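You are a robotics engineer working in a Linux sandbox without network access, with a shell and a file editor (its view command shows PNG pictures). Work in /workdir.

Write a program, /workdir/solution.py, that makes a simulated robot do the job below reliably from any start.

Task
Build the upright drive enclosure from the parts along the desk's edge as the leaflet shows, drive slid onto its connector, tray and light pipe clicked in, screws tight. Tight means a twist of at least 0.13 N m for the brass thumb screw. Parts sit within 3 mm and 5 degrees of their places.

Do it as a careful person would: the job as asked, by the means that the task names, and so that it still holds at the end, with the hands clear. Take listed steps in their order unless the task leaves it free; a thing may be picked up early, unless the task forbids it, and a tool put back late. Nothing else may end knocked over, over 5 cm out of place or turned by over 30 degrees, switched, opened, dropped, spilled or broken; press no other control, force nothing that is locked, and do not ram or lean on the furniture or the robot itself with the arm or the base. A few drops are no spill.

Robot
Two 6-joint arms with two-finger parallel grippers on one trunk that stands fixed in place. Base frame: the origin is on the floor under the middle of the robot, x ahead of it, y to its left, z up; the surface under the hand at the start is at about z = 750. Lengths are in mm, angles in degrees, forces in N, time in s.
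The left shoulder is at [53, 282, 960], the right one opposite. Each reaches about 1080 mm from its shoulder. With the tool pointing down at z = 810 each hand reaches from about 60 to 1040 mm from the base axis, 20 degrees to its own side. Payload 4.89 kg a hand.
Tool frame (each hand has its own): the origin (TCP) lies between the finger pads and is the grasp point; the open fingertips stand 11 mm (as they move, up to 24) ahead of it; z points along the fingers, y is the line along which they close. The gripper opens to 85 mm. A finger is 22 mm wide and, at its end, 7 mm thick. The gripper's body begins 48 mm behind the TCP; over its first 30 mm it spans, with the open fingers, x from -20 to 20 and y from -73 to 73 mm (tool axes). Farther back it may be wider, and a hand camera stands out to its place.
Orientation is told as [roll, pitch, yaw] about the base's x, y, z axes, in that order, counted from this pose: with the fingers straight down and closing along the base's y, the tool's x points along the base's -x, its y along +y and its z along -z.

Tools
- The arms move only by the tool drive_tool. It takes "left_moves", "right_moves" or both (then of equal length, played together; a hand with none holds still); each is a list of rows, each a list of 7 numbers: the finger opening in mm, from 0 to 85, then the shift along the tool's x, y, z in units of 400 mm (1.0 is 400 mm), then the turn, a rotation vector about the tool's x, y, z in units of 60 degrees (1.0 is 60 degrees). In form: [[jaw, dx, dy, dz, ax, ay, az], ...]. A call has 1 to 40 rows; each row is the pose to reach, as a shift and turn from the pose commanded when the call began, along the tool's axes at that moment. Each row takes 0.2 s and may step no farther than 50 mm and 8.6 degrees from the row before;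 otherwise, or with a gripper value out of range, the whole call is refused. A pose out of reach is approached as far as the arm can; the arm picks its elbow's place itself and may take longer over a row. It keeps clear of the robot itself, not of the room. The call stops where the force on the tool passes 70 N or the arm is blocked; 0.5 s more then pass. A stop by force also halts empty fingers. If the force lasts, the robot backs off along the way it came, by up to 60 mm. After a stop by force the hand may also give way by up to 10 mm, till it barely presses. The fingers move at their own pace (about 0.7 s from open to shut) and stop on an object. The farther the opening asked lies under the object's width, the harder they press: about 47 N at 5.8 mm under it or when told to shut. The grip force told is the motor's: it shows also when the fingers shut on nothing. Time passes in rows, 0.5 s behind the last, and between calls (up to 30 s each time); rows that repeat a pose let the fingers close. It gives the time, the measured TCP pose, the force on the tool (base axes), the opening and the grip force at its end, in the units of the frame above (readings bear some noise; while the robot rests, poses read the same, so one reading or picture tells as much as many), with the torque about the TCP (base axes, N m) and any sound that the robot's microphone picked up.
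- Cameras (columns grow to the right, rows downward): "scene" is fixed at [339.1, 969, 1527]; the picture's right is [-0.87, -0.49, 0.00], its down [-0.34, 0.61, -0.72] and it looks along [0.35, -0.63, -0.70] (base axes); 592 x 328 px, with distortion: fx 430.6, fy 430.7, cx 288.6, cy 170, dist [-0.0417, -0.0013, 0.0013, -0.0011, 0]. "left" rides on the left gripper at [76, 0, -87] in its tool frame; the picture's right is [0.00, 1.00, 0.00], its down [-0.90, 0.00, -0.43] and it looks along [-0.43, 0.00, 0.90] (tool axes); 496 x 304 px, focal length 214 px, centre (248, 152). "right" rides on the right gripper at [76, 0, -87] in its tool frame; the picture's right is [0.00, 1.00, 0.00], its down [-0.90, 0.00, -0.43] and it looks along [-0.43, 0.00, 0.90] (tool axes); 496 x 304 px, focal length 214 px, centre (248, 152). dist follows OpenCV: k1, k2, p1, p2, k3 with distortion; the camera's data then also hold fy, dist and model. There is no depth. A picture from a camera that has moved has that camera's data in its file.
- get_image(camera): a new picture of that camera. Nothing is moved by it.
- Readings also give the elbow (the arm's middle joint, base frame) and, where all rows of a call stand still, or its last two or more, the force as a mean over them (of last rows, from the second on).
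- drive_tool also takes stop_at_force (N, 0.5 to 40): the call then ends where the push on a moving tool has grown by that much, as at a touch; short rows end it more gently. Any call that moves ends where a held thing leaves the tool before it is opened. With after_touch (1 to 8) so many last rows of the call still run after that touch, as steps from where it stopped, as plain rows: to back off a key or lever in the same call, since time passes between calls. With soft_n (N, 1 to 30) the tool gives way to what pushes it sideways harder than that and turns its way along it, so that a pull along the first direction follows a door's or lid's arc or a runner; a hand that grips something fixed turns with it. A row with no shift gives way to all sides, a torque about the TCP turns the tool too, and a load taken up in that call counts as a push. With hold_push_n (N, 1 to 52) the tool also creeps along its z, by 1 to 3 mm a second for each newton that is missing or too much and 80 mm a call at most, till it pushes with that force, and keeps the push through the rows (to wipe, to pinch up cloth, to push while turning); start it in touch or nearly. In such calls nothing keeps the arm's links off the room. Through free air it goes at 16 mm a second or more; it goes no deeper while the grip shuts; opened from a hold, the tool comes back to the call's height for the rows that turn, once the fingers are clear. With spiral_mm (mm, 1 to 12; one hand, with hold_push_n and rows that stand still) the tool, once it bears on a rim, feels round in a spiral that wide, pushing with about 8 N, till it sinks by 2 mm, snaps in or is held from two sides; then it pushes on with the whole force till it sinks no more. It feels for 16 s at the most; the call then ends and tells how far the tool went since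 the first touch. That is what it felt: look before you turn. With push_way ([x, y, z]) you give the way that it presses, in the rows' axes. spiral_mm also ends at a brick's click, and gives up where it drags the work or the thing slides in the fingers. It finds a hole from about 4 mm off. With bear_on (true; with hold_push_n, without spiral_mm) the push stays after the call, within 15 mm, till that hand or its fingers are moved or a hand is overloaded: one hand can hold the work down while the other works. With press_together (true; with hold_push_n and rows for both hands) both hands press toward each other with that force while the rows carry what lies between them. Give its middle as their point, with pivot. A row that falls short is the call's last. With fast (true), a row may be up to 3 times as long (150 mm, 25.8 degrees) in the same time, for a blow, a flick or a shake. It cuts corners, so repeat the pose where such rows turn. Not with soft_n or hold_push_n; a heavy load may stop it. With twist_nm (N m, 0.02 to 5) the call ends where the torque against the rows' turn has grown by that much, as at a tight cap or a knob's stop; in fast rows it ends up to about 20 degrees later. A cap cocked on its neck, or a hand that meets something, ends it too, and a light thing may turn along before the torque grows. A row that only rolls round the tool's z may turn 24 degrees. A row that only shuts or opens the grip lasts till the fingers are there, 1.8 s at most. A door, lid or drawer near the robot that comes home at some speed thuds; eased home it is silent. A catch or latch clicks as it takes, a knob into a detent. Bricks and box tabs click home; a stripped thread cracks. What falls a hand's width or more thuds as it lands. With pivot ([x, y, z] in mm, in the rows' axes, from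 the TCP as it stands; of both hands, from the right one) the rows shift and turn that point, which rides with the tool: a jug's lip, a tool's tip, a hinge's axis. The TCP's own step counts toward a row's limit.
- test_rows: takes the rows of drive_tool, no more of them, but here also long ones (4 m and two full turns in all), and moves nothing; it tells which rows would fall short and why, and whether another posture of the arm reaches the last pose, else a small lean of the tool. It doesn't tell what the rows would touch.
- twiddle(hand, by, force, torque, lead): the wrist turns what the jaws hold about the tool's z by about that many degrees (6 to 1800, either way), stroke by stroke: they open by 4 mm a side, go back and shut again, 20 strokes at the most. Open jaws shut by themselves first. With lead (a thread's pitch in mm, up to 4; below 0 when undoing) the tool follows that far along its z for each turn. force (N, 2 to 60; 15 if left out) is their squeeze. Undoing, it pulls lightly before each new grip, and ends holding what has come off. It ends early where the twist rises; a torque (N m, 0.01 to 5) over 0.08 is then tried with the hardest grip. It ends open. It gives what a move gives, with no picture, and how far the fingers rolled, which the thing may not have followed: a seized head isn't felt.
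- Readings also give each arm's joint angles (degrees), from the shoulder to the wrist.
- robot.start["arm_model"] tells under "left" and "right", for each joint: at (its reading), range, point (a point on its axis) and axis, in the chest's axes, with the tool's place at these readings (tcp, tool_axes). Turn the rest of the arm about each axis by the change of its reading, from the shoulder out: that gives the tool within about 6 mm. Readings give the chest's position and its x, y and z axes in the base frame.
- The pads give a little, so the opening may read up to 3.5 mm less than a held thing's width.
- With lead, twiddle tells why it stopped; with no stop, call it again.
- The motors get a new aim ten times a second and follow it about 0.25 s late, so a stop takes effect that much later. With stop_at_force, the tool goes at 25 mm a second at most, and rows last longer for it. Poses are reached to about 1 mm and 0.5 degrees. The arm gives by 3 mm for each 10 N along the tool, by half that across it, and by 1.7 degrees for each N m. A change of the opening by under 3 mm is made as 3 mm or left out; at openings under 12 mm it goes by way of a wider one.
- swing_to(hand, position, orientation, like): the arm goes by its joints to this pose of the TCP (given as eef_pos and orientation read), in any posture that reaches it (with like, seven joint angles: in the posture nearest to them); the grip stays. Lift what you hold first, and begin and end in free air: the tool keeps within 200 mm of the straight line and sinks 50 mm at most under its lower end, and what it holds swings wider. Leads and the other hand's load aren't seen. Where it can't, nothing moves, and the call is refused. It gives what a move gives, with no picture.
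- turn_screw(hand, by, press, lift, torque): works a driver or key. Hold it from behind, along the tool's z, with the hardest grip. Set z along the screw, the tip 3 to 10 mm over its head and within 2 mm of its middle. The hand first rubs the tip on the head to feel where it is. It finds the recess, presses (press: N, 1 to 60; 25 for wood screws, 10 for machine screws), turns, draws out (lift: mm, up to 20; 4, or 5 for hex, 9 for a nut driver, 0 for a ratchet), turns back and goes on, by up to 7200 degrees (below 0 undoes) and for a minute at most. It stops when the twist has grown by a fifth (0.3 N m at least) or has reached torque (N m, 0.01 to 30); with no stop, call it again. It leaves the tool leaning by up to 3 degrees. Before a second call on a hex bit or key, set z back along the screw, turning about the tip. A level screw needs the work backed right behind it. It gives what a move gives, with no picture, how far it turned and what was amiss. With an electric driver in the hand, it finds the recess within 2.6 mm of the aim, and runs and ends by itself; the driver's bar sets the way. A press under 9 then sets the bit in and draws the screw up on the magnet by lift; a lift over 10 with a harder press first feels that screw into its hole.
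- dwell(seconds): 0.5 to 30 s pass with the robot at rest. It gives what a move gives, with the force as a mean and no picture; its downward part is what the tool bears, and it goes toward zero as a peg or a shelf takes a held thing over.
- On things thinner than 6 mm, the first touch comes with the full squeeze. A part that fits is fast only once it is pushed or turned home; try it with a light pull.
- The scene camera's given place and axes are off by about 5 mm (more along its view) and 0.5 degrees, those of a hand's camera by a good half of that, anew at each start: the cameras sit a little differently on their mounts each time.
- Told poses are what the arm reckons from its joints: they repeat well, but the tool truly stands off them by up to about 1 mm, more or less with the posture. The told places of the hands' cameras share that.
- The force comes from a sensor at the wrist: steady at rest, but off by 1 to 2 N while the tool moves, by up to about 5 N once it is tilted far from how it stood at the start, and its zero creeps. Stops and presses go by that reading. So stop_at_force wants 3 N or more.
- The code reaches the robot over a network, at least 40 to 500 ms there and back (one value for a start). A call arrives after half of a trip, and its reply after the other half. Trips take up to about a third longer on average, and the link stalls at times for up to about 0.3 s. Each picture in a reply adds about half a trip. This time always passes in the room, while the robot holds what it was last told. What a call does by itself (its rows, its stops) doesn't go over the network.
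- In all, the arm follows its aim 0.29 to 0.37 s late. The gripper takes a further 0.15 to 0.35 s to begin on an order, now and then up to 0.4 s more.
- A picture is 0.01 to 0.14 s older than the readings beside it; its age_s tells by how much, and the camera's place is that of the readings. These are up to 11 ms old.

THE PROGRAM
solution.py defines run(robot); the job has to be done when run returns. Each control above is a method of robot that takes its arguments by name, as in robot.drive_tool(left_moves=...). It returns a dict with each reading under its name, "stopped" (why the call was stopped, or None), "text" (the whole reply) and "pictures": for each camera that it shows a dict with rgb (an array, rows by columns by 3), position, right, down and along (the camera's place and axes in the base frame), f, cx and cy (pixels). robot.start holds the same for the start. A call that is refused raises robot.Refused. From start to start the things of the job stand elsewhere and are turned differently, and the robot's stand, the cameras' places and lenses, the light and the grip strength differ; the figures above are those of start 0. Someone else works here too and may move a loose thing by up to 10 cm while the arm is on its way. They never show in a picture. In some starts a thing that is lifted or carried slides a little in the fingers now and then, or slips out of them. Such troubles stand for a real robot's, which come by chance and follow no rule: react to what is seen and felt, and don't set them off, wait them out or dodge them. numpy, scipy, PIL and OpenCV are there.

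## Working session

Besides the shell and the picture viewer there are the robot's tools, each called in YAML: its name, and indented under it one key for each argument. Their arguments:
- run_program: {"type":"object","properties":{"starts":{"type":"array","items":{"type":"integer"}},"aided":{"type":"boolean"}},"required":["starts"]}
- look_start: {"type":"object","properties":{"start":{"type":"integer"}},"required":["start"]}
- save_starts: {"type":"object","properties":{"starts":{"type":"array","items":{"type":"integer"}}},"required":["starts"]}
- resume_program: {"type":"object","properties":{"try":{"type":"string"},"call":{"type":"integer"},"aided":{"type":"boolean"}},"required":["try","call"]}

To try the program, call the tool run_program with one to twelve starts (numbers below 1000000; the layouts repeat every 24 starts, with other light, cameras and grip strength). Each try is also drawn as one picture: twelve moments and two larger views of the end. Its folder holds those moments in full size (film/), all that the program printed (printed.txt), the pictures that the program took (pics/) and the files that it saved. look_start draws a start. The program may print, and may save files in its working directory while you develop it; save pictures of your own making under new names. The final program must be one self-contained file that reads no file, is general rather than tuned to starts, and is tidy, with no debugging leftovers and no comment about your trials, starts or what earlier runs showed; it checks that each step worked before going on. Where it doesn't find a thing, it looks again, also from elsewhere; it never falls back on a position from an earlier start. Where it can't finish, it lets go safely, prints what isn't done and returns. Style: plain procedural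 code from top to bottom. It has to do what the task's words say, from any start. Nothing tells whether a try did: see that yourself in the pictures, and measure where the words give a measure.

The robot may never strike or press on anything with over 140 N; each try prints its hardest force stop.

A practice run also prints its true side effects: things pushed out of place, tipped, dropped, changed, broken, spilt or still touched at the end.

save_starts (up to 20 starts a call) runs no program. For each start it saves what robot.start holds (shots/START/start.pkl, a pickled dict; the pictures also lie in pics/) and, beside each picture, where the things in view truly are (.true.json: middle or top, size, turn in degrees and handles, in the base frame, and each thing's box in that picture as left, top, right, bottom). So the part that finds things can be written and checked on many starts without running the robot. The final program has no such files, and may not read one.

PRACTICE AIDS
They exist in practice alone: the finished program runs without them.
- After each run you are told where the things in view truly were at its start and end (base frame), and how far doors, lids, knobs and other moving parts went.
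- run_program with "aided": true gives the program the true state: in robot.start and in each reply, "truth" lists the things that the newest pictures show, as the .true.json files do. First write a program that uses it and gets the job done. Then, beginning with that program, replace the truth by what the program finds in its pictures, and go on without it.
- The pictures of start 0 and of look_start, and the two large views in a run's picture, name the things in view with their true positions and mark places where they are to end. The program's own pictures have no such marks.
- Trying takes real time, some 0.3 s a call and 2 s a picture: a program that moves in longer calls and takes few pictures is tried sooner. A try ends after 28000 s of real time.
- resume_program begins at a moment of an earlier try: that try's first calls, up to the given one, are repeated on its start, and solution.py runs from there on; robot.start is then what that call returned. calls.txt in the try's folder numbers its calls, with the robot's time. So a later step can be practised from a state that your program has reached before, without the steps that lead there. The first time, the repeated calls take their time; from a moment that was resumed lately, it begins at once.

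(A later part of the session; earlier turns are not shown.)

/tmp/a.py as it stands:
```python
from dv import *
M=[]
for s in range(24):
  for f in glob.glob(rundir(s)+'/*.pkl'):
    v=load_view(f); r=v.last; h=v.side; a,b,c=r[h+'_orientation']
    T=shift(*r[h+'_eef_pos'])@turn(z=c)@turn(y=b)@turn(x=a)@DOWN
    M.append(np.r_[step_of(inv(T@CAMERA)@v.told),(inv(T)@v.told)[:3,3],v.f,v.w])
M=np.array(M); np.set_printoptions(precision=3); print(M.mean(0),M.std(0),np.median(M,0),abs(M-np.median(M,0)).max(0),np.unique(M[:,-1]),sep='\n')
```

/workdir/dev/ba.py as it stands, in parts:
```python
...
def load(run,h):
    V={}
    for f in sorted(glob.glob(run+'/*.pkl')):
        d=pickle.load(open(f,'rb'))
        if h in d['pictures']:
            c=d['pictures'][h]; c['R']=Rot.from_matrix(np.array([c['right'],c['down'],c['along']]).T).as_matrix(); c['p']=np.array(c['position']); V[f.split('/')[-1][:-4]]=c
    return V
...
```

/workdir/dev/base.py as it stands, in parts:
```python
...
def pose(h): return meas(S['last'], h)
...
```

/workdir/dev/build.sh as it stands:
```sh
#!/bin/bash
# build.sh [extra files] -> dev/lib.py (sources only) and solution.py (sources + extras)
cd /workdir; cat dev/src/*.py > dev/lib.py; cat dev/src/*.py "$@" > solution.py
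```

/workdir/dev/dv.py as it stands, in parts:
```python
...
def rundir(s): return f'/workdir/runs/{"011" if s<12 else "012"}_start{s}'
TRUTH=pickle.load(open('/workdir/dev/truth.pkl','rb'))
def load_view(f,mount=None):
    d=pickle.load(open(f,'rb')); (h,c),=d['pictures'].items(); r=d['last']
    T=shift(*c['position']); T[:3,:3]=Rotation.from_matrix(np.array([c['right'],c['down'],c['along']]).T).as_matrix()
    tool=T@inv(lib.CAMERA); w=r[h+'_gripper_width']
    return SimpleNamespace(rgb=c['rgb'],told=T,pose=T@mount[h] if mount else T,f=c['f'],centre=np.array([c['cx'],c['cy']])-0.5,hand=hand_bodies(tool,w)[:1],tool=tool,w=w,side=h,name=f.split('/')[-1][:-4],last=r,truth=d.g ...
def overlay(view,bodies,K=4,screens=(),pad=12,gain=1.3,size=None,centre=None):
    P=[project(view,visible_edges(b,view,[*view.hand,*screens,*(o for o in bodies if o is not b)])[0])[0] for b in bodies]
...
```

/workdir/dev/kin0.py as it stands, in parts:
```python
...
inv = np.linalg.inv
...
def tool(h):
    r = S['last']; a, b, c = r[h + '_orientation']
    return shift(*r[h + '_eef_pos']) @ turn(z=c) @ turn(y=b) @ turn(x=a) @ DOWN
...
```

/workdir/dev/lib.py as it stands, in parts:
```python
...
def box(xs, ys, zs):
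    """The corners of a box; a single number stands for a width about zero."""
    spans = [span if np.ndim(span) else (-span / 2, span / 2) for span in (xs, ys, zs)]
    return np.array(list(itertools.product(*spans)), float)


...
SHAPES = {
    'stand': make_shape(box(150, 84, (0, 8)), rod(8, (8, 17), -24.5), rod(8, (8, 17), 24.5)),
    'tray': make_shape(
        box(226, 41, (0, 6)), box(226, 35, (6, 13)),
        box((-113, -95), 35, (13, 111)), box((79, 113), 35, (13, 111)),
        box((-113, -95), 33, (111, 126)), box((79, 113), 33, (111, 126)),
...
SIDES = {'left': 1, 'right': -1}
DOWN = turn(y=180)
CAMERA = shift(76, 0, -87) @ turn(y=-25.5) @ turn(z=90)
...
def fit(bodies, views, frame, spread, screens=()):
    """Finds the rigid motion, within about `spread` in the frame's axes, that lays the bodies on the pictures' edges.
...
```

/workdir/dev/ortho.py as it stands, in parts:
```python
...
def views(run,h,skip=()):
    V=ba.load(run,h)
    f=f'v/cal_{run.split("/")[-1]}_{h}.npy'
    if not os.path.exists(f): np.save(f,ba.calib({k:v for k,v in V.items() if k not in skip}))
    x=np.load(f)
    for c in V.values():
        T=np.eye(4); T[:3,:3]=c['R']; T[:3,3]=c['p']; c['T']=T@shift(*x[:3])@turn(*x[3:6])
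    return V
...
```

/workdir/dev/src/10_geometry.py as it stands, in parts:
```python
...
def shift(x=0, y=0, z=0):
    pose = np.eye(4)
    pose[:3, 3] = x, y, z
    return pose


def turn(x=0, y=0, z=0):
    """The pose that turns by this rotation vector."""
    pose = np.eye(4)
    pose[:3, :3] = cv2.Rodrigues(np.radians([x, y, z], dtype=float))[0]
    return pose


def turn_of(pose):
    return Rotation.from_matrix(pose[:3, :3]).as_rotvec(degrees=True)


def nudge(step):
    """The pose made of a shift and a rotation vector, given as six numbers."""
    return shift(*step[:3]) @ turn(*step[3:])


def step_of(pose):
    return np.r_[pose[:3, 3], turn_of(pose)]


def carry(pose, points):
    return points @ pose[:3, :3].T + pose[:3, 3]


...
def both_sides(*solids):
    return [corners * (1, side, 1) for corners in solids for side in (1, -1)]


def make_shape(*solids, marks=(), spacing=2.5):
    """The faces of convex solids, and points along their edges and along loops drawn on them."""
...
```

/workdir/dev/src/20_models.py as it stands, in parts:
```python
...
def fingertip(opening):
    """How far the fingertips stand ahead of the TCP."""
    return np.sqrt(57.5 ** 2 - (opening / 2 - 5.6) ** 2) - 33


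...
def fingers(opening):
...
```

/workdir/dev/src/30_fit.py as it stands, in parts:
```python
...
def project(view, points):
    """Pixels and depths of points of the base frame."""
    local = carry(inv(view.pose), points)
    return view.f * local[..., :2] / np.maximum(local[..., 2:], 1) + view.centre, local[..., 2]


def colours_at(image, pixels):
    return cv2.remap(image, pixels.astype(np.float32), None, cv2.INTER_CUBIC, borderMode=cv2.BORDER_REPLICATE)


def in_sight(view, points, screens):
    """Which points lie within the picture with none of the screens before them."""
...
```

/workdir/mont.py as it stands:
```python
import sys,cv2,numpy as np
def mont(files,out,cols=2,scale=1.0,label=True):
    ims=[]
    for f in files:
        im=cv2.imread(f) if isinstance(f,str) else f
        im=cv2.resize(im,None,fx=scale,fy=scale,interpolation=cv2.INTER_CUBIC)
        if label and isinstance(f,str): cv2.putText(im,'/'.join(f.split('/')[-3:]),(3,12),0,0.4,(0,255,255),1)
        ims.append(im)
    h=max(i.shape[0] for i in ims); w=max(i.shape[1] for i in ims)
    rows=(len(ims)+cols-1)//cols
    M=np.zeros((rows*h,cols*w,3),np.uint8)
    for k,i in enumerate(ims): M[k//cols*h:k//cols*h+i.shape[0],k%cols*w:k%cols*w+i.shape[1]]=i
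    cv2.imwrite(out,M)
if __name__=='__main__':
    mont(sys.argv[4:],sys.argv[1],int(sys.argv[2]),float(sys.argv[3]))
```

```bash
cd /workdir && echo $PYTHONPATH; cat > dev/py <<'E'
#!/bin/bash
cd /workdir; PYTHONDONTWRITEBYTECODE=1 PYTHONPATH=$PYTHONPATH:/workdir/dev exec python3 "$@"
E
chmod +x dev/py; dev/py /tmp/a.py
```

```text
[ -0.045  -0.495   0.539   0.007   0.003  -0.002  76.215  -0.045 -86.3   213.6    75.154]
[ 0.732  0.732  0.649  0.062  0.063  0.06   0.788  0.732  0.58   0.    27.443]
[  0.022  -0.342   0.354   0.007   0.002  -0.003  76.2     0.022 -86.424 213.6    85.1  ]
[ 2.017  2.492  1.837  0.214  0.204  0.203  2.177  2.017  1.28   0.    85.1  ]
[ 0.  85.1 85.2 85.3]
```

```bash
cd /workdir && cat > /tmp/a.py <<'E'
from dv import *
for s in range(4):
 for h in SIDES:
  M=[]
  for f in glob.glob(rundir(s)+f'/{h}*.pkl'):
    v=load_view(f); r=v.last; a,b,c=r[h+'_orientation']
    T=shift(*r[h+'_eef_pos'])@turn(z=c)@turn(y=b)@turn(x=a)@DOWN
    M.append(np.r_[step_of(inv(T@CAMERA)@v.told)])
  M=np.array(M); print(s,h,M.mean(0),M.std(0))
print(pickle.load(open(f,'rb')).keys(), pickle.load(open(f,'rb'))['text'])
print(r['text'])
E
dev/py /tmp/a.py
```

```text
0 left [-0.45 -0.82  0.76  0.02  0.02 -0.01] [0.6  0.5  0.44 0.03 0.05 0.03]
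0 right [-0.07 -0.19  0.17 -0.    0.01 -0.02] [0.27 0.19 0.16 0.05 0.05 0.05]
1 left [ 0.61 -0.53  0.83  0.05  0.02 -0.05] [0.81 0.68 0.21 0.07 0.07 0.06]
1 right [ 0.04 -0.55 -0.06  0.05  0.01 -0.02] [0.38 0.31 0.22 0.07 0.06 0.04]
2 left [-0.08 -0.19  1.11 -0.04 -0.04  0.07] [0.87 0.52 0.42 0.05 0.04 0.03]
2 right [ 0.24 -0.41  0.11 -0.   -0.02  0.08] [0.41 0.29 0.22 0.04 0.04 0.03]
3 left [-0.63 -0.6   1.3  -0.01  0.02 -0.05] [0.68 0.94 0.5  0.04 0.04 0.02]
3 right [ 0.22 -0.16  0.1   0.01  0.02 -0.05] [0.19 0.18 0.35 0.07 0.04 0.05]
dict_keys(['stopped', 'text', 'taken', 'truth', 'pictures', 'last']) taken
t: 109.9
left_eef_pos: [480.9, 480.2, 1080.8]
left_orientation: [0.4, -0.1, 0.2]
left_force: [0.6, -0.1, 0.3]
left_torque: [0.03, 0.09, 0.0]
left_gripper_width: 0.0
left_finger_force: 39.5
left_joint angles: [-26.4, -11.6, 0.0, 109.5, 98.2, 90.3, -26.1]
left_elbow: [-13.8, 376.2, 1376.0]
right_eef_pos: [830.1, -150.3, 1058.4]
right_orientation: [0.4, -0.2, -119.9]
right_force: [0.2, -0.2, 0.0]
right_torque: [0.04, 0.03, 0.0]
right_gripper_width: 85.3
right_finger_force: 0.1
right_joint angles: [10.0, 48.2, 0.0, 33.5, 81.8, 90.4, 129.9]
right_elbow: [371.0, -358.1, 1243.1]
right joints allow a turn about the tool's z of: [40.0, -300.0]
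chest position: [0.1, -0.1, 960.1]
chest axes: [[1.0, 0.0, -0.0001], [0.0, 1.0, 0.0], [0.0001, 0.0, 1.0]]
```

```bash
cd /workdir && cat > /tmp/a.py <<'E'
from dv import *
for s in (2,3):
 for h in SIDES:
  for f in sorted(glob.glob(rundir(s)+f'/{h}*.pkl')):
    v=load_view(f); r=v.last; a,b,c=r[h+'_orientation']
    T=shift(*r[h+'_eef_pos'])@turn(z=c)@turn(y=b)@turn(x=a)@DOWN
    print(s,v.name,r['t'],r[h+'_eef_pos'],v.told[:3,3]-(T@CAMERA)[:3,3], r['left_eef_pos'])
 st=pickle.load(open(f'shots/{s}/start.pkl','rb'))
 for h in SIDES:
    r=st;a,b,c=r[h+'_orientation']
    T=shift(*r[h+'_eef_pos'])@turn(z=c)@turn(y=b)@turn(x=a)@DOWN
    print(h,carry(inv(T),np.array(st['pictures'][h]['position'])))
E
dev/py /tmp/a.py
```

```text
2 left0 23.2 [679.7, 399.5, 1059.2] [ 0.65  0.6  -1.23] [679.7, 399.5, 1059.2]
2 left1 27.9 [700.5, 180.0, 1059.5] [ 0.55  0.45 -1.03] [700.5, 180.0, 1059.5]
2 left2 32.5 [829.3, 120.0, 1060.7] [ 0.87  0.5  -1.15] [829.3, 120.0, 1060.7]
2 left3 36.2 [870.4, 360.3, 1059.7] [ 0.85  0.67 -1.37] [870.4, 360.3, 1059.7]
2 left4 42.1 [870.0, 330.0, 1059.7] [ 1.33  0.3  -0.97] [870.0, 330.0, 1059.7]
2 left5 45.2 [820.0, 109.6, 1060.4] [ 1.49  0.39 -0.9 ] [820.0, 109.6, 1060.4]
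2 left6 49.4 [739.6, 60.4, 1059.6] [ 1.16  0.29 -0.66] [739.6, 60.4, 1059.6]
2 left_shut 65.4 [480.2, 479.5, 1079.8] [ 0.8   0.69 -1.3 ] [480.2, 479.5, 1079.8]
2 right0 71.0 [699.9, -499.6, 1059.7] [-0.05  0.4  -0.43] [479.9, 479.5, 1080.0]
2 right1 74.9 [699.9, -259.9, 1059.4] [-0.2  0.7 -0.1] [480.1, 479.4, 1079.9]
2 right2 80.5 [699.7, -20.6, 1060.2] [-0.3  0.6 -0.2] [480.1, 479.5, 1079.9]
2 right3 84.0 [830.5, -59.8, 1060.6] [-0.2   0.1  -0.79] [480.0, 479.6, 1079.9]
2 right4 88.0 [859.6, -299.6, 1059.6] [ 0.01  0.25 -0.31] [480.1, 479.6, 1079.9]
2 right5 91.3 [860.5, -540.6, 1059.8] [-0.19  0.65 -0.11] [480.1, 479.6, 1079.9]
2 right6 98.3 [849.7, -399.3, 1059.7] [ 0.2   0.58 -0.23] [480.0, 479.5, 1079.9]
2 right7 102.2 [830.2, -150.5, 1060.2] [ 0.12  1.2  -0.3 ] [480.1, 479.5, 1079.9]
2 right_shut 120.6 [479.5, -479.7, 1080.0] [-0.2   0.4  -0.06] [480.1, 479.5, 1079.9]
left [ 74.9   0.4 -85.7]
right [ 76.3   0.5 -86.8]
3 left0 23.6 [680.4, 399.8, 1060.1] [ 0.7 -0.4 -1.4] [680.4, 399.8, 1060.1]
3 left1 28.6 [700.3, 179.8, 1059.5] [ 0.1  0.4 -1.3] [700.3, 179.8, 1059.5]
3 left2 33.8 [829.7, 120.3, 1059.5] [ 1.09 -0.4  -1.54] [829.7, 120.3, 1059.5]
3 left3 37.7 [869.6, 360.6, 1059.0] [ 1.15 -0.45 -1.3 ] [869.6, 360.6, 1059.0]
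3 left4 43.9 [870.5, 329.2, 1060.1] [ 1.66 -0.57 -1.6 ] [870.5, 329.2, 1060.1]
3 left5 47.2 [819.4, 110.3, 1059.6] [ 1.85 -0.37 -1.1 ] [819.4, 110.3, 1059.6]
3 left6 51.8 [740.5, 59.9, 1060.6] [ 1.95 -0.75 -1.53] [740.5, 59.9, 1060.6]
3 left_shut 68.2 [480.7, 480.2, 1080.9] [ 0.95 -0.48 -1.57] [480.7, 480.2, 1080.9]
3 right0 75.1 [700.0, -499.1, 1059.4] [ 0.2   0.25 -0.4 ] [480.8, 480.1, 1080.8]
3 right1 80.1 [699.7, -260.7, 1058.2] [-0.25  0.2  -0.13] [480.8, 480.2, 1080.9]
3 right2 86.0 [699.9, -19.6, 1059.9] [ 0.15 -0.14 -0.03] [480.8, 480.2, 1080.9]
3 right3 89.8 [830.3, -60.4, 1060.0] [ 0.28  0.25 -0.32] [480.9, 480.2, 1080.8]
3 right4 93.9 [860.6, -299.4, 1059.8] [-0.03  0.64 -0.45] [480.9, 480.3, 1080.8]
3 right5 98.2 [859.4, -539.7, 1059.4] [ 0.01  0.27 -0.33] [480.8, 480.2, 1080.8]
3 right6 105.5 [849.7, -399.3, 1059.2] [ 0.44  0.15 -0.2 ] [480.8, 480.1, 1080.9]
3 right7 109.9 [830.1, -150.3, 1058.4] [0.39 0.45 0.57] [480.9, 480.2, 1080.8]
3 right_shut 127.8 [480.5, -480.5, 1079.4] [-0.15  0.3  -0.1 ] [480.6, 480.1, 1081.0]
left [ 74.9  -0.4 -85.5]
right [ 76.     0.25 -86.6 ]
```

```bash
cd /workdir && cat > dev/src/35_calibrate.py <<'E'
def mount_from_parallax(views):
    """The camera's pose on its hand that makes the rays to features seen twice meet."""
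    sift = cv2.SIFT_create(700, contrastThreshold=0.02, enable_precise_upscale=True)
    features, pairs = [], []
    for view in views:
        keys, codes = sift.detectAndCompute(cv2.cvtColor(view.rgb, cv2.COLOR_RGB2GRAY), None)
        rays = np.array([[*(key.pt - view.centre) / view.f, 1] for key in keys])
        clear = in_sight(view, carry(view.pose, 300 * rays), view.hand)
        features.append((view.tool, rays[clear], codes[clear]))
    for (tool_a, rays_a, codes_a), (tool_b, rays_b, codes_b) in itertools.combinations(features, 2):
        for best, rival in cv2.BFMatcher().knnMatch(codes_a, codes_b, k=2):
            if best.distance < 0.75 * rival.distance:
                pairs.append((rays_a[best.queryIdx], rays_b[best.trainIdx], inv(tool_a) @ tool_b))
    first, second, between = (np.array(column) for column in zip(*pairs))

    def misses(step):
        mount = CAMERA @ nudge(step)
        relative = inv(mount) @ between @ mount
        essential = np.cross(relative[:, :3, 3:], relative[:, :3, :3], axis=1)
        line_a, line_b = np.einsum('nij,nj->ni', essential, second), np.einsum('nij,ni->nj', essential, first)
        off_line = (first * line_a).sum(axis=1) / norm(np.c_[line_a[:, :2], line_b[:, :2]], axis=1)
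        return np.r_[views[0].f * off_line, step / (100, 100, 100, 10, 10, 10)]

    step = np.zeros(6)
    for scale in 3, 1, 0.3:
        step = least_squares(misses, step, loss='cauchy', f_scale=scale).x
    return CAMERA @ nudge(step), misses(step)


E
python3 - <<'E'
s=open('/workdir/dev/dv.py').read()
s=s.replace("""    tool=T@inv(lib.CAMERA); w=r[h+'_gripper_width']
""","""    tool=T@inv(lib.CAMERA); w=r[h+'_gripper_width']
    if reading: tool[:3,3]=r[h+'_eef_pos']
""").replace("def load_view(f,mount=None):","def load_view(f,mount=None,reading=True):").replace("pose=T@mount[h] if mount else T","pose=tool@(mount[h] if mount else lib.CAMERA)")
open('/workdir/dev/dv.py','w').write(s)
E
cat > /tmp/a.py <<'E'
from dv import *
out={}
for s in range(24):
 for h in SIDES:
  row=[]
  for rd in (False,True):
    V=[load_view(f,reading=rd) for f in sorted(glob.glob(rundir(s)+f'/{h}?.pkl'))]
    t=time.time(); m,r=mount_from_parallax(V); out[s,h,rd]=m
    row+=[step_of(inv(CAMERA)@m),(abs(r)<0.5).sum(),np.median(abs(r[abs(r)<1.5])).round(3)]
  if s<8: print(s,h[0],*row,round(time.time()-t,1))
pickle.dump(out,open('v/sift_mounts.pkl','wb'))
E
dev/py /tmp/a.py
```

```text
0 l [-1.64  0.64 -3.   -0.15  0.05  0.28] 196 0.238 [-1.04  1.53 -4.35 -0.06 -0.03  0.26] 192 0.231 0.6
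0 r [ 0.71  1.15 -1.3   0.16 -0.24 -0.21] 281 0.215 [ 0.4   1.09 -1.85  0.18 -0.21 -0.2 ] 280 0.228 0.6
1 l [ 1.86  4.32 -4.7  -0.05  0.02  0.21] 141 0.177 [ 1.76  4.85 -7.76 -0.13  0.04  0.23] 146 0.194 0.4
1 r [-0.05 -2.74  6.49  0.16  0.01  0.62] 248 0.254 [-0.1  -2.48  5.9   0.18  0.04  0.62] 253 0.23 0.7
2 l [ 0.38 -0.73  3.35  0.01 -0.04 -0.24] 239 0.209 [ 0.45 -2.21  4.91 -0.01 -0.07 -0.23] 232 0.22 0.6
2 r [ 1.51 -3.84  7.77 -0.31  0.07 -0.25] 312 0.222 [ 1.03 -1.76  3.44 -0.31  0.09 -0.27] 324 0.211 0.6
3 l [ 1.6  -1.3   5.87  0.12 -0.15  0.07] 249 0.203 [ 1.16 -3.78  9.8   0.13 -0.12 -0.01] 248 0.197 0.5
3 r [ 0.77  1.95 -1.69 -0.12  0.19  0.22] 269 0.205 [ 0.95  0.47  0.59 -0.09  0.21  0.21] 273 0.214 0.6
4 l [-2.54  3.09 -1.93 -0.19 -0.27  0.07] 154 0.167 [-2.68  3.59 -1.83 -0.1  -0.26  0.03] 152 0.167 0.4
4 r [-0.02 -0.45  5.54  0.2  -0.22  0.06] 354 0.258 [-0.52 -0.01  3.73  0.17 -0.18  0.05] 356 0.253 0.6
5 l [-0.02  3.29  3.64  0.01  0.36 -0.17] 137 0.237 [ 0.09  3.34  2.86  0.04  0.34 -0.25] 139 0.21 0.5
5 r [  0.24   1.45 -10.03   0.54   0.05   0.01] 264 0.205 [ 0.31  1.07 -8.23  0.55  0.02  0.01] 265 0.195 0.6
6 l [-1.78 -0.63 -5.73 -0.37 -0.15  0.12] 187 0.257 [-1.99 -0.96 -6.59 -0.44 -0.11  0.15] 186 0.277 0.5
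6 r [-3.2  -4.21  0.95 -0.26 -0.3   0.12] 323 0.235 [-3.22 -3.56  0.03 -0.15 -0.29  0.12] 322 0.254 0.7
7 l [ 1.75  2.94  3.19 -0.01  0.06  0.  ] 253 0.177 [ 2.03 -0.75 11.16  0.09  0.01 -0.04] 256 0.188 0.5
7 r [-1.4  -0.98 -0.1  -0.07  0.02 -0.03] 201 0.188 [-1.11 -2.45  1.68 -0.08 -0.01 -0.  ] 197 0.159 0.4
```

```bash
cd /workdir && cat >> dev/dv.py <<'E'
def ortho(view,P,u,v,K=8):
    U,V=np.meshgrid(np.arange(u[0],u[1],1/K),np.arange(v[1],v[0],-1/K))
    px,_=project(view,carry(P,np.dstack([U,V,0*U])))
    return colours_at(view.rgb.astype(np.float32),px)
def gridded(im,u,v,K=8,gain=1.5,grid=10):
    im=np.clip(im[:,:,::-1]*float(gain),0,255).astype(np.uint8).copy()
    for a in range(int(np.ceil(u[0]/grid))*grid,int(u[1]),grid):
        cv2.putText(im,str(a),(int((a-u[0])*K)-8,10),0,0.35,(0,255,255),1)
        for b in range(int(np.ceil(v[0]/grid))*grid,int(v[1]),grid):
            cv2.drawMarker(im,(int((a-u[0])*K),int((v[1]-b)*K)),(0,255,255),0,4)
            cv2.putText(im,str(b),(0,int((v[1]-b)*K)+4),0,0.35,(0,255,255),1)
    return im
E
cat > /tmp/a.py <<'E'
from dv import *
out=pickle.load(open('v/sift_mounts.pkl','rb'))
def pads(w,a=1.3,b=7.8):
    z=fingertip(w); y=w/2
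    return make_shape(*both_sides(box((10.8,11),(y+a,y+b),(z-37.5,z))),spacing=1)
acc={0:[],1:[]}; D=[]
P=shift(11)@np.array([[0,0,1,0],[1,0,0,0],[0,1,0,0],[0,0,0,1.]])
for s in range(24):
 for h in SIDES:
    m=out[s,h,False].copy(); m0=m.copy(); m[:3,3]=CAMERA[:3,3]
    V=[load_view(f) for f in sorted(glob.glob(rundir(s)+f'/{h}?.pkl'))]
    W=[load_view(rundir(s)+f'/{h}_shut.pkl')]
    res=[]
    for k,vs in enumerate((V,W)):
        for v in vs: v.pose=m; v.hand=[]
        mo,match,n=fit([(pads(vs[0].w),np.eye(4))],vs,np.eye(4),[3,3,3,.001,.001,.001] if k==0 else [.01,1,1,.001,.001,.001])
        if k==0: m=inv(mo)@m
        for v in vs: v.pose=m
        acc[k].append(np.mean([ortho(v,P,(-60,60),(-35,30),10) for v in vs],0))
        res+=[mo[:3,3],round(match,2)]
    D.append(np.r_[m[:3,3]-m0[:3,3],res[2],m[:3,3]])
    if s<6: print(s,h[0],*res,m[:3,3]-m0[:3,3])
D=np.array(D); print(np.median(D,0),1.48*np.median(abs(D-np.median(D,0)),0),D.mean(0),D.std(0),sep='\n')
mont([gridded(np.mean(acc[k],0),(-60,60),(-35,30),10,2.2,5) for k in (0,1)],'v/a.png',1,1)
E
dev/py /tmp/a.py
```

```text
0 l [-0.7   1.51  0.65] 0.49 [ 0.   -1.94  3.47] 0.36 [-0.    0.13  2.34]
0 r [ 0.3  -1.16  2.8 ] 0.5 [ 0.    1.99 -0.33] 0.4 [ 0.18  0.45 -1.13]
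1 l [ 1.91 -1.68  1.63] 0.52 [ 0.    2.35 -0.09] 0.4 [-0.03 -0.18  4.47]
1 r [ 1.14 -1.03 -5.9 ] 0.48 [ 0.    1.91 -0.2 ] 0.4 [-0.82  1.08 -1.14]
2 l [ 0.18  0.49 -1.25] 0.48 [-0.    1.77  0.04] 0.26 [ 0.61 -0.87 -2.09]
2 r [ 0.33 -0.66 -4.39] 0.51 [-0.    1.76 -0.52] 0.36 [-0.44 -0.85 -4.27]
3 l [ 1.05 -1.3   1.27] 0.49 [ 0.    2.05 -0.19] 0.39 [ 0.3  -0.3  -7.13]
3 r [ 1.29 -1.3  -1.86] 0.51 [-0.    1.81 -0.3 ] 0.36 [-0.26  0.53  4.23]
4 l [2.1  2.19 2.37] 0.53 [-0.   -1.93 -0.01] 0.35 [-0.15  0.35  0.7 ]
4 r [ 1.59  1.67 -2.88] 0.49 [ 0.   -1.96 -0.34] 0.34 [ 0.38 -1.65 -2.31]
5 l [ 3.8   0.23 -5.58] 0.53 [ 0.    2.21 -0.  ] 0.34 [ 0.73 -0.21  3.71]
5 r [-2.81 -0.05  3.42] 0.49 [ 0.   -2.01  2.92] 0.33 [-0.19 -0.19  6.26]
[ -0.09  -0.13  -0.13  -0.     1.77  -0.26  75.8    0.32 -86.5 ]
[0.49 0.47 3.48 0.   0.76 0.2  2.59 1.92 3.52]
[ -0.41   0.59  -0.41  -0.     0.23   0.08  75.87   0.19 -86.23]
[1.87 2.88 5.36 0.   1.93 1.06 2.18 1.91 2.88]
```

View /workdir/v/a.png

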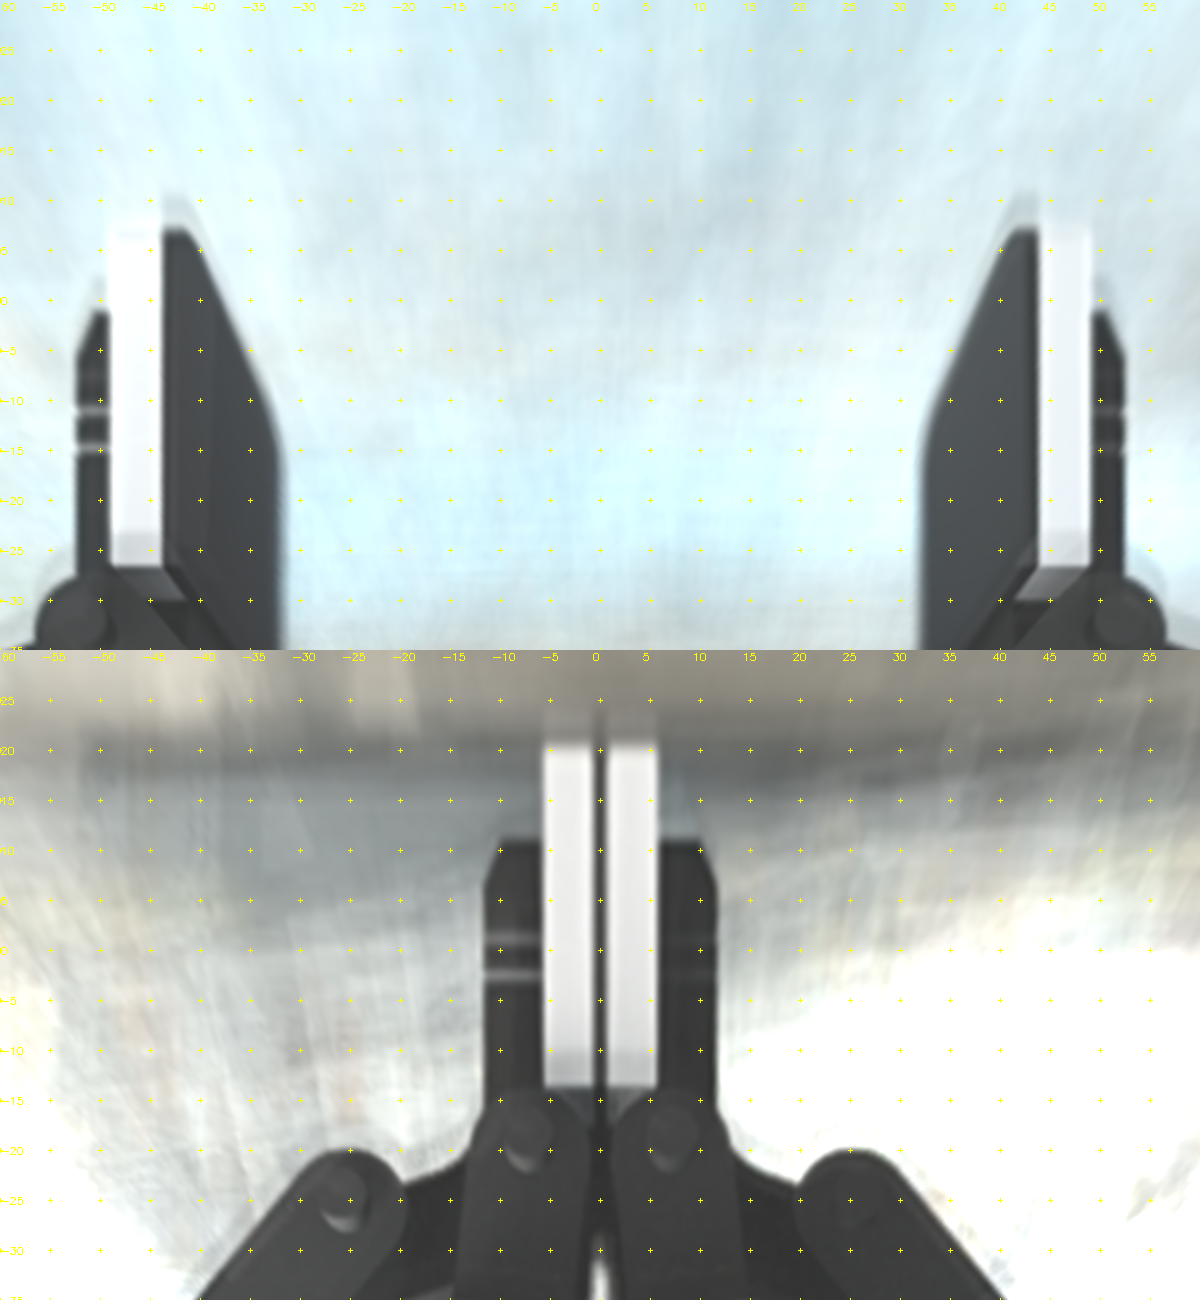

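```bash
cd /workdir && sed -i 's/def pads(w,a=1.3,b=7.8):/def pads(w,a=1.15,b=6.4):\n    if w<1: w=-0.9/; s/(z-37.5,z))/(z-37.5,z-3.7))/' /tmp/a.py && dev/py /tmp/a.py
```

```text
0 l [-0.41  1.5   0.43] 0.65 [ 0.   -0.01  3.39] 0.73 [-0.29  0.13  2.55]
0 r [ 0.54 -1.16  2.53] 0.79 [-0.    0.11 -0.28] 0.75 [-0.06  0.45 -0.86]
1 l [ 2.03 -1.68  1.5 ] 0.8 [-0.   0.3 -0.1] 0.68 [-0.15 -0.18  4.6 ]
1 r [ 1.39 -1.03 -6.12] 0.75 [-0.    0.05 -0.24] 0.77 [-1.07  1.09 -0.91]
2 l [0.47 0.49 2.01] 0.73 [-0.   -0.2  -0.01] 0.72 [ 0.32 -0.87 -5.35]
2 r [ 0.52 -0.66 -4.56] 0.8 [-0.   -0.12 -0.24] 0.74 [-0.64 -0.85 -4.1 ]
3 l [ 1.36 -1.3   0.98] 0.72 [-0.    0.15 -0.25] 0.72 [-0.01 -0.3  -6.83]
3 r [ 1.49 -1.29 -2.05] 0.81 [-0.   -0.12 -0.3 ] 0.75 [-0.46  0.52  4.41]
4 l [2.2  2.19 2.26] 0.77 [-0.    0.29  0.03] 0.7 [-0.25  0.35  0.81]
4 r [ 1.9   1.65 -3.14] 0.74 [-0.   -0.1  -0.28] 0.69 [ 0.08 -1.63 -2.05]
5 l [ 3.94  0.23 -5.69] 0.81 [-0.    0.22 -0.01] 0.72 [ 0.6  -0.21  3.82]
5 r [-2.56 -0.05  6.79] 0.82 [-0.   -0.12 -0.37] 0.78 [-0.45 -0.19  2.89]
[ -0.28  -0.14  -0.02  -0.    -0.03  -0.24  75.66   0.32 -86.4 ]
[0.44 0.48 3.38 0.   0.21 0.12 2.57 1.92 3.54]
[ -0.54   0.53  -0.72  -0.    -0.01  -0.15  75.73   0.13 -86.54]
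[1.56 2.65 5.44 0.   0.17 0.57 2.22 1.99 3.1 ]
```

```bash
cd /workdir && python3 - <<'E'
p='/workdir/dev/src/35_calibrate.py'
s=open(p).read()
s=s.replace("""    return CAMERA @ nudge(step), misses(step)
""","""    return CAMERA @ nudge(step)


def calibrate(views):
    \"\"\"The camera's pose on its hand: its turn from parallax, its place from the bright sides of the open fingers.\"\"\"
    mount = mount_from_parallax(views)
    mount[:3, 3] = CAMERA[:3, 3]
    sides = make_shape(*both_sides(box((7, 11), (43.75, 49), (-26.5, 7.3))), spacing=1)
    from_hand = [SimpleNamespace(**{**vars(view), 'pose': mount, 'hand': []}) for view in views]
    guesses = [shift(z=z) for z in (-5, 0, 5)]
    fits = [(*fit([(sides, guess)], from_hand, guess, (3, 3, 3, 0.001, 0.001, 0.001)), guess) for guess in guesses]
    motion, _, _, guess = max(fits, key=lambda result: result[1])
    return inv(motion @ guess) @ mount
""")
open(p,'w').write(s)
E
cat >> dev/dv.py <<'E'
def mounts(s):
    f=f'/workdir/v/mount{s}.pkl'
    if not os.path.exists(f):
        pickle.dump({h:calibrate([load_view(g) for g in sorted(glob.glob(rundir(s)+f'/{h}?.pkl'))]) for h in SIDES},open(f,'wb'))
    return pickle.load(open(f,'rb'))
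def survey_views(s):
    m=mounts(s); return [load_view(g,m) for h in SIDES for g in sorted(glob.glob(rundir(s)+f'/{h}?.pkl'))]
def run_views(run,pat='*'):
    d=glob.glob(f'/workdir/runs/{run}*')[0]; m=mounts(int(d.split('start')[1]))
    return [load_view(g,m) for p in pat.split() for g in sorted(glob.glob(f'{d}/{p}.pkl'))]
E
cat > /tmp/a.py <<'E'
from dv import *
D=[]
for s in range(24):
  t=time.time(); M=mounts(s)
  for h in SIDES:
    v=load_view(rundir(s)+f'/{h}_shut.pkl'); v.pose=M[h]; v.hand=[]
    mo,match,n=fit([(make_shape(*both_sides(box((7,11),(.7,5.9),(-13.5,20.3))),spacing=1),np.eye(4))],[v],np.eye(4),[.01,1,2,.001,.001,.001])
    D.append(np.r_[mo[:3,3],match,M[h][:3,3]])
print(time.time()-t)
D=np.array(D); print(D.mean(0),D.std(0),D.min(0),D.max(0),sep='\n')
E
dev/py /tmp/a.py
```

```text
1.6561503410339355
[ -0.    -0.01  -0.1    0.66  75.78   0.17 -86.71]
[0.   0.16 0.2  0.05 2.19 1.88 3.22]
[ -0.    -0.26  -1.18   0.54  71.58  -3.53 -93.91]
[  0.     0.47   0.18   0.75  80.34   5.33 -81.11]
```

```bash
cd /workdir
cat >> dev/dv.py <<'E'
NAMES={'enclosure stand':'stand','upright tray':'tray','damper pad':'pad','bridge board':'board','archive drive':'drive','locking wedge':'wedge','drive rail':'rail','upright sleeve':'sleeve','brass thumb screw':'screw','light pipe':'pipe','rail holder':'rail holder','enclosure parts holder':'parts holder','archive drive holder':'drive holder'}
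def guesses(t):
    k=NAMES[t['name']]; sh=SHAPES[k]; C=shift(*t['centre'][:2],np.mean([t['centre'][2],np.mean(t['foot_top_z'])])); y=t['yaw']; B=shift(*-sh.middle)
    if k in('board','drive'): return [C@turn(z=y-90)@B]
    if t['tilt']<30: return [C@turn(z=y)@B]
    if k in('tray','rail'): return [C@turn(z=y)@turn(x=sg*t['tilt'])@B for sg in(1,-1)]
    return [C@turn(z=a)@turn(y=t['tilt'])@B for a in range(0,360,20)]
def fit_truth(t,V,screens=()):
    k=NAMES[t['name']]; sh=SHAPES[k]; R=[]
    for g in guesses(t):
        mo,m,n=fit([(sh,g)],V,shift(*carry(g,sh.middle)),(1,1,1,2,2,6 if k=='pipe' else 1),screens); R.append((m,n,mo@g,g))
    return max(R,key=lambda r:r[0])
E
cat > /tmp/a.py <<'E'
from dv import *
import collections
POSE={}; E=collections.defaultdict(list)
t0=time.time()
for s in range(24):
    V=survey_views(s); POSE[s]=[]
    T=[t for t in TRUTH[s] if t['name'] in NAMES]
    tall=[(t,(SHAPES[NAMES[t['name']]],guesses(t)[0])) for t in T if len(guesses(t))==1 and t['size'][2]>18]
    for t in T:
        k=NAMES[t['name']]; c=np.array([t['centre']])
        vs=sorted([v for v in V if in_sight(v,c,v.hand)[0]],key=lambda v:norm(v.pose[:3,3]-c))[:5]
        m,n,P,g=fit_truth(t,vs,[b for u,b in tall if u is not t and norm(np.subtract(u['centre'],c))<200])
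        POSE[s].append((k,P)); mid=SHAPES[k].middle
        E[k].append(np.r_[carry(P,mid)-carry(g,mid),turn_of(P@inv(g)),m])
pickle.dump(POSE,open('dev/poses.pkl','wb'))
for k,e in E.items(): print(f'{k:13}',np.mean(e,0),np.std(e,0),np.min(e,0)[-1].round(2))
print(time.time()-t0)
E
dev/py /tmp/a.py; cp /tmp/a.py dev/fit_truth.py
```

```text
stand         [ 0.32 -0.21  0.79  0.58 -0.88  0.04  0.42] [0.62 0.58 0.95 0.72 0.72 0.25 0.04] 0.34
pad           [ 0.17  0.03  0.42 -0.06 -0.33 -0.01  0.42] [0.62 0.77 0.69 1.1  1.37 0.16 0.07] 0.1
board         [ 0.43 -2.68 -0.29  3.68  0.09  0.08  0.34] [0.74 0.7  0.53 0.51 0.32 0.6  0.04] 0.26
wedge         [ 0.52 -0.5  -0.33 -0.24  0.04 -0.07  0.33] [0.5  0.6  0.52 0.36 0.34 0.41 0.06] 0.23
rail          [ 0.19 -0.08  0.96 -0.89 -0.14 -0.02  0.46] [0.6  0.63 1.2  1.64 1.74 0.3  0.1 ] 0.23
sleeve        [-0.12 -0.12  0.73 -0.45 -0.29 -0.02  0.39] [0.53 0.73 0.88 1.63 0.71 0.31 0.08] 0.18
tray          [ 0.47 -0.12  0.09 -0.12 -0.39 -0.04  0.39] [0.59 0.73 0.6  0.47 0.44 0.28 0.06] 0.27
drive         [ 0.62 -0.62 -0.59 -0.08 -0.02  0.05  0.35] [0.94 0.82 0.86 0.49 1.18 0.37 0.05] 0.21
screw         [ 0.43 -0.19 -0.07 -0.08  0.1  -0.01  0.44] [0.54 0.62 0.72 0.59 0.89 0.09 0.05] 0.25
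pipe          [ 0.3  -0.31  0.63 -0.29 -0.14 -0.23  0.35] [ 0.58  0.71  0.66  0.73  0.54 11.19  0.06] 0.21
drive holder  [ 0.28 -0.3  -0.32  0.24 -0.13  0.15  0.48] [0.55 0.7  1.1  0.41 2.14 0.3  0.07] 0.25
rail holder   [0.09 0.13 1.67 0.12 0.14 0.02 0.5 ] [0.47 0.66 1.18 0.7  3.47 0.26 0.08] 0.31
parts holder  [ 0.59  0.01  0.64  0.34  0.74 -0.15  0.5 ] [0.73 1.07 1.19 0.42 1.12 0.28 0.08] 0.32
41.54800844192505
```

```bash
cd /workdir && cat >> dev/dv.py <<'E'
def poses(s): return pickle.load(open('/workdir/dev/poses.pkl','rb'))[s]
def pose_of(s,k,i=0): return [P for n,P in poses(s) if n==k][i]
def refit(k,P,V,sp=(1,1,1,.3,.3,1),screens=()):
    mo,m,n=fit([(SHAPES[k],P)],V,shift(*carry(P,SHAPES[k].middle)),sp,screens); return mo@P,m
def profile(V,P,a,b,u,v,ru,rv,K=20):
    """cross-section: mean edge strength of the line a-b (part frame) shifted by u,v over views"""
    U,W=np.meshgrid(np.arange(*ru,1/K),np.arange(rv[1],rv[0],-1/K)); acc=0
    for view in V:
        im=0
        for t in np.linspace(0,1,25):
            pts=np.array(a)+(np.subtract(b,a))*t+U[...,None]*u+W[...,None]*v
            im=im+colours_at(16*np.sqrt(view.rgb.astype(np.float32)+10),project(view,carry(P,pts))[0])/25
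        im=cv2.GaussianBlur(im,(0,0),2)
        g=np.sqrt((np.gradient(im,axis=0)**2+np.gradient(im,axis=1)**2).sum(2))*K
        acc=acc+g/(g+25)
    return np.repeat((acc/acc.max()*255)[...,None],3,2)
E
cat > /tmp/a.py <<'E'
from dv import *
V=run_views('007','tray_*'); P,m=refit('tray',pose_of(19,'tray'),V); print(step_of(P),m)
for v in V:
    Q,m=refit('tray',P,[v]); print(v.name,step_of(inv(P)@Q),round(m,2))
mont([overlay(v,[(SHAPES['tray'],P)],size=(990,600),gain=1.6) for v in V if v.name!='tray_b'],'v/a.png',2,1)
E
dev/py /tmp/a.py
```

```text
[ 775.52 -287.56  750.28   -0.06   -0.35  -90.03] 0.37042404246650507
tray_b [ 0.56 -0.59 -1.24  0.07  0.03 -0.13] 0.48
tray_fl [ 1.42  2.06 -2.75  0.51 -0.09 -0.06] 0.38
tray_fr [-0.92  0.56 -0.96  0.34 -0.01 -0.12] 0.34
tray_l [-0.22 -0.02  0.31  0.12  0.22  0.25] 0.42
tray_r [ 0.2  -0.43  1.24 -0.23 -0.05  0.1 ] 0.48
tray_top [-0.44  0.13 -1.52 -0.32 -0.07  0.16] 0.46
tray_top2 [-0.22  0.54  0.75 -0.11  0.14  0.1 ] 0.54
```

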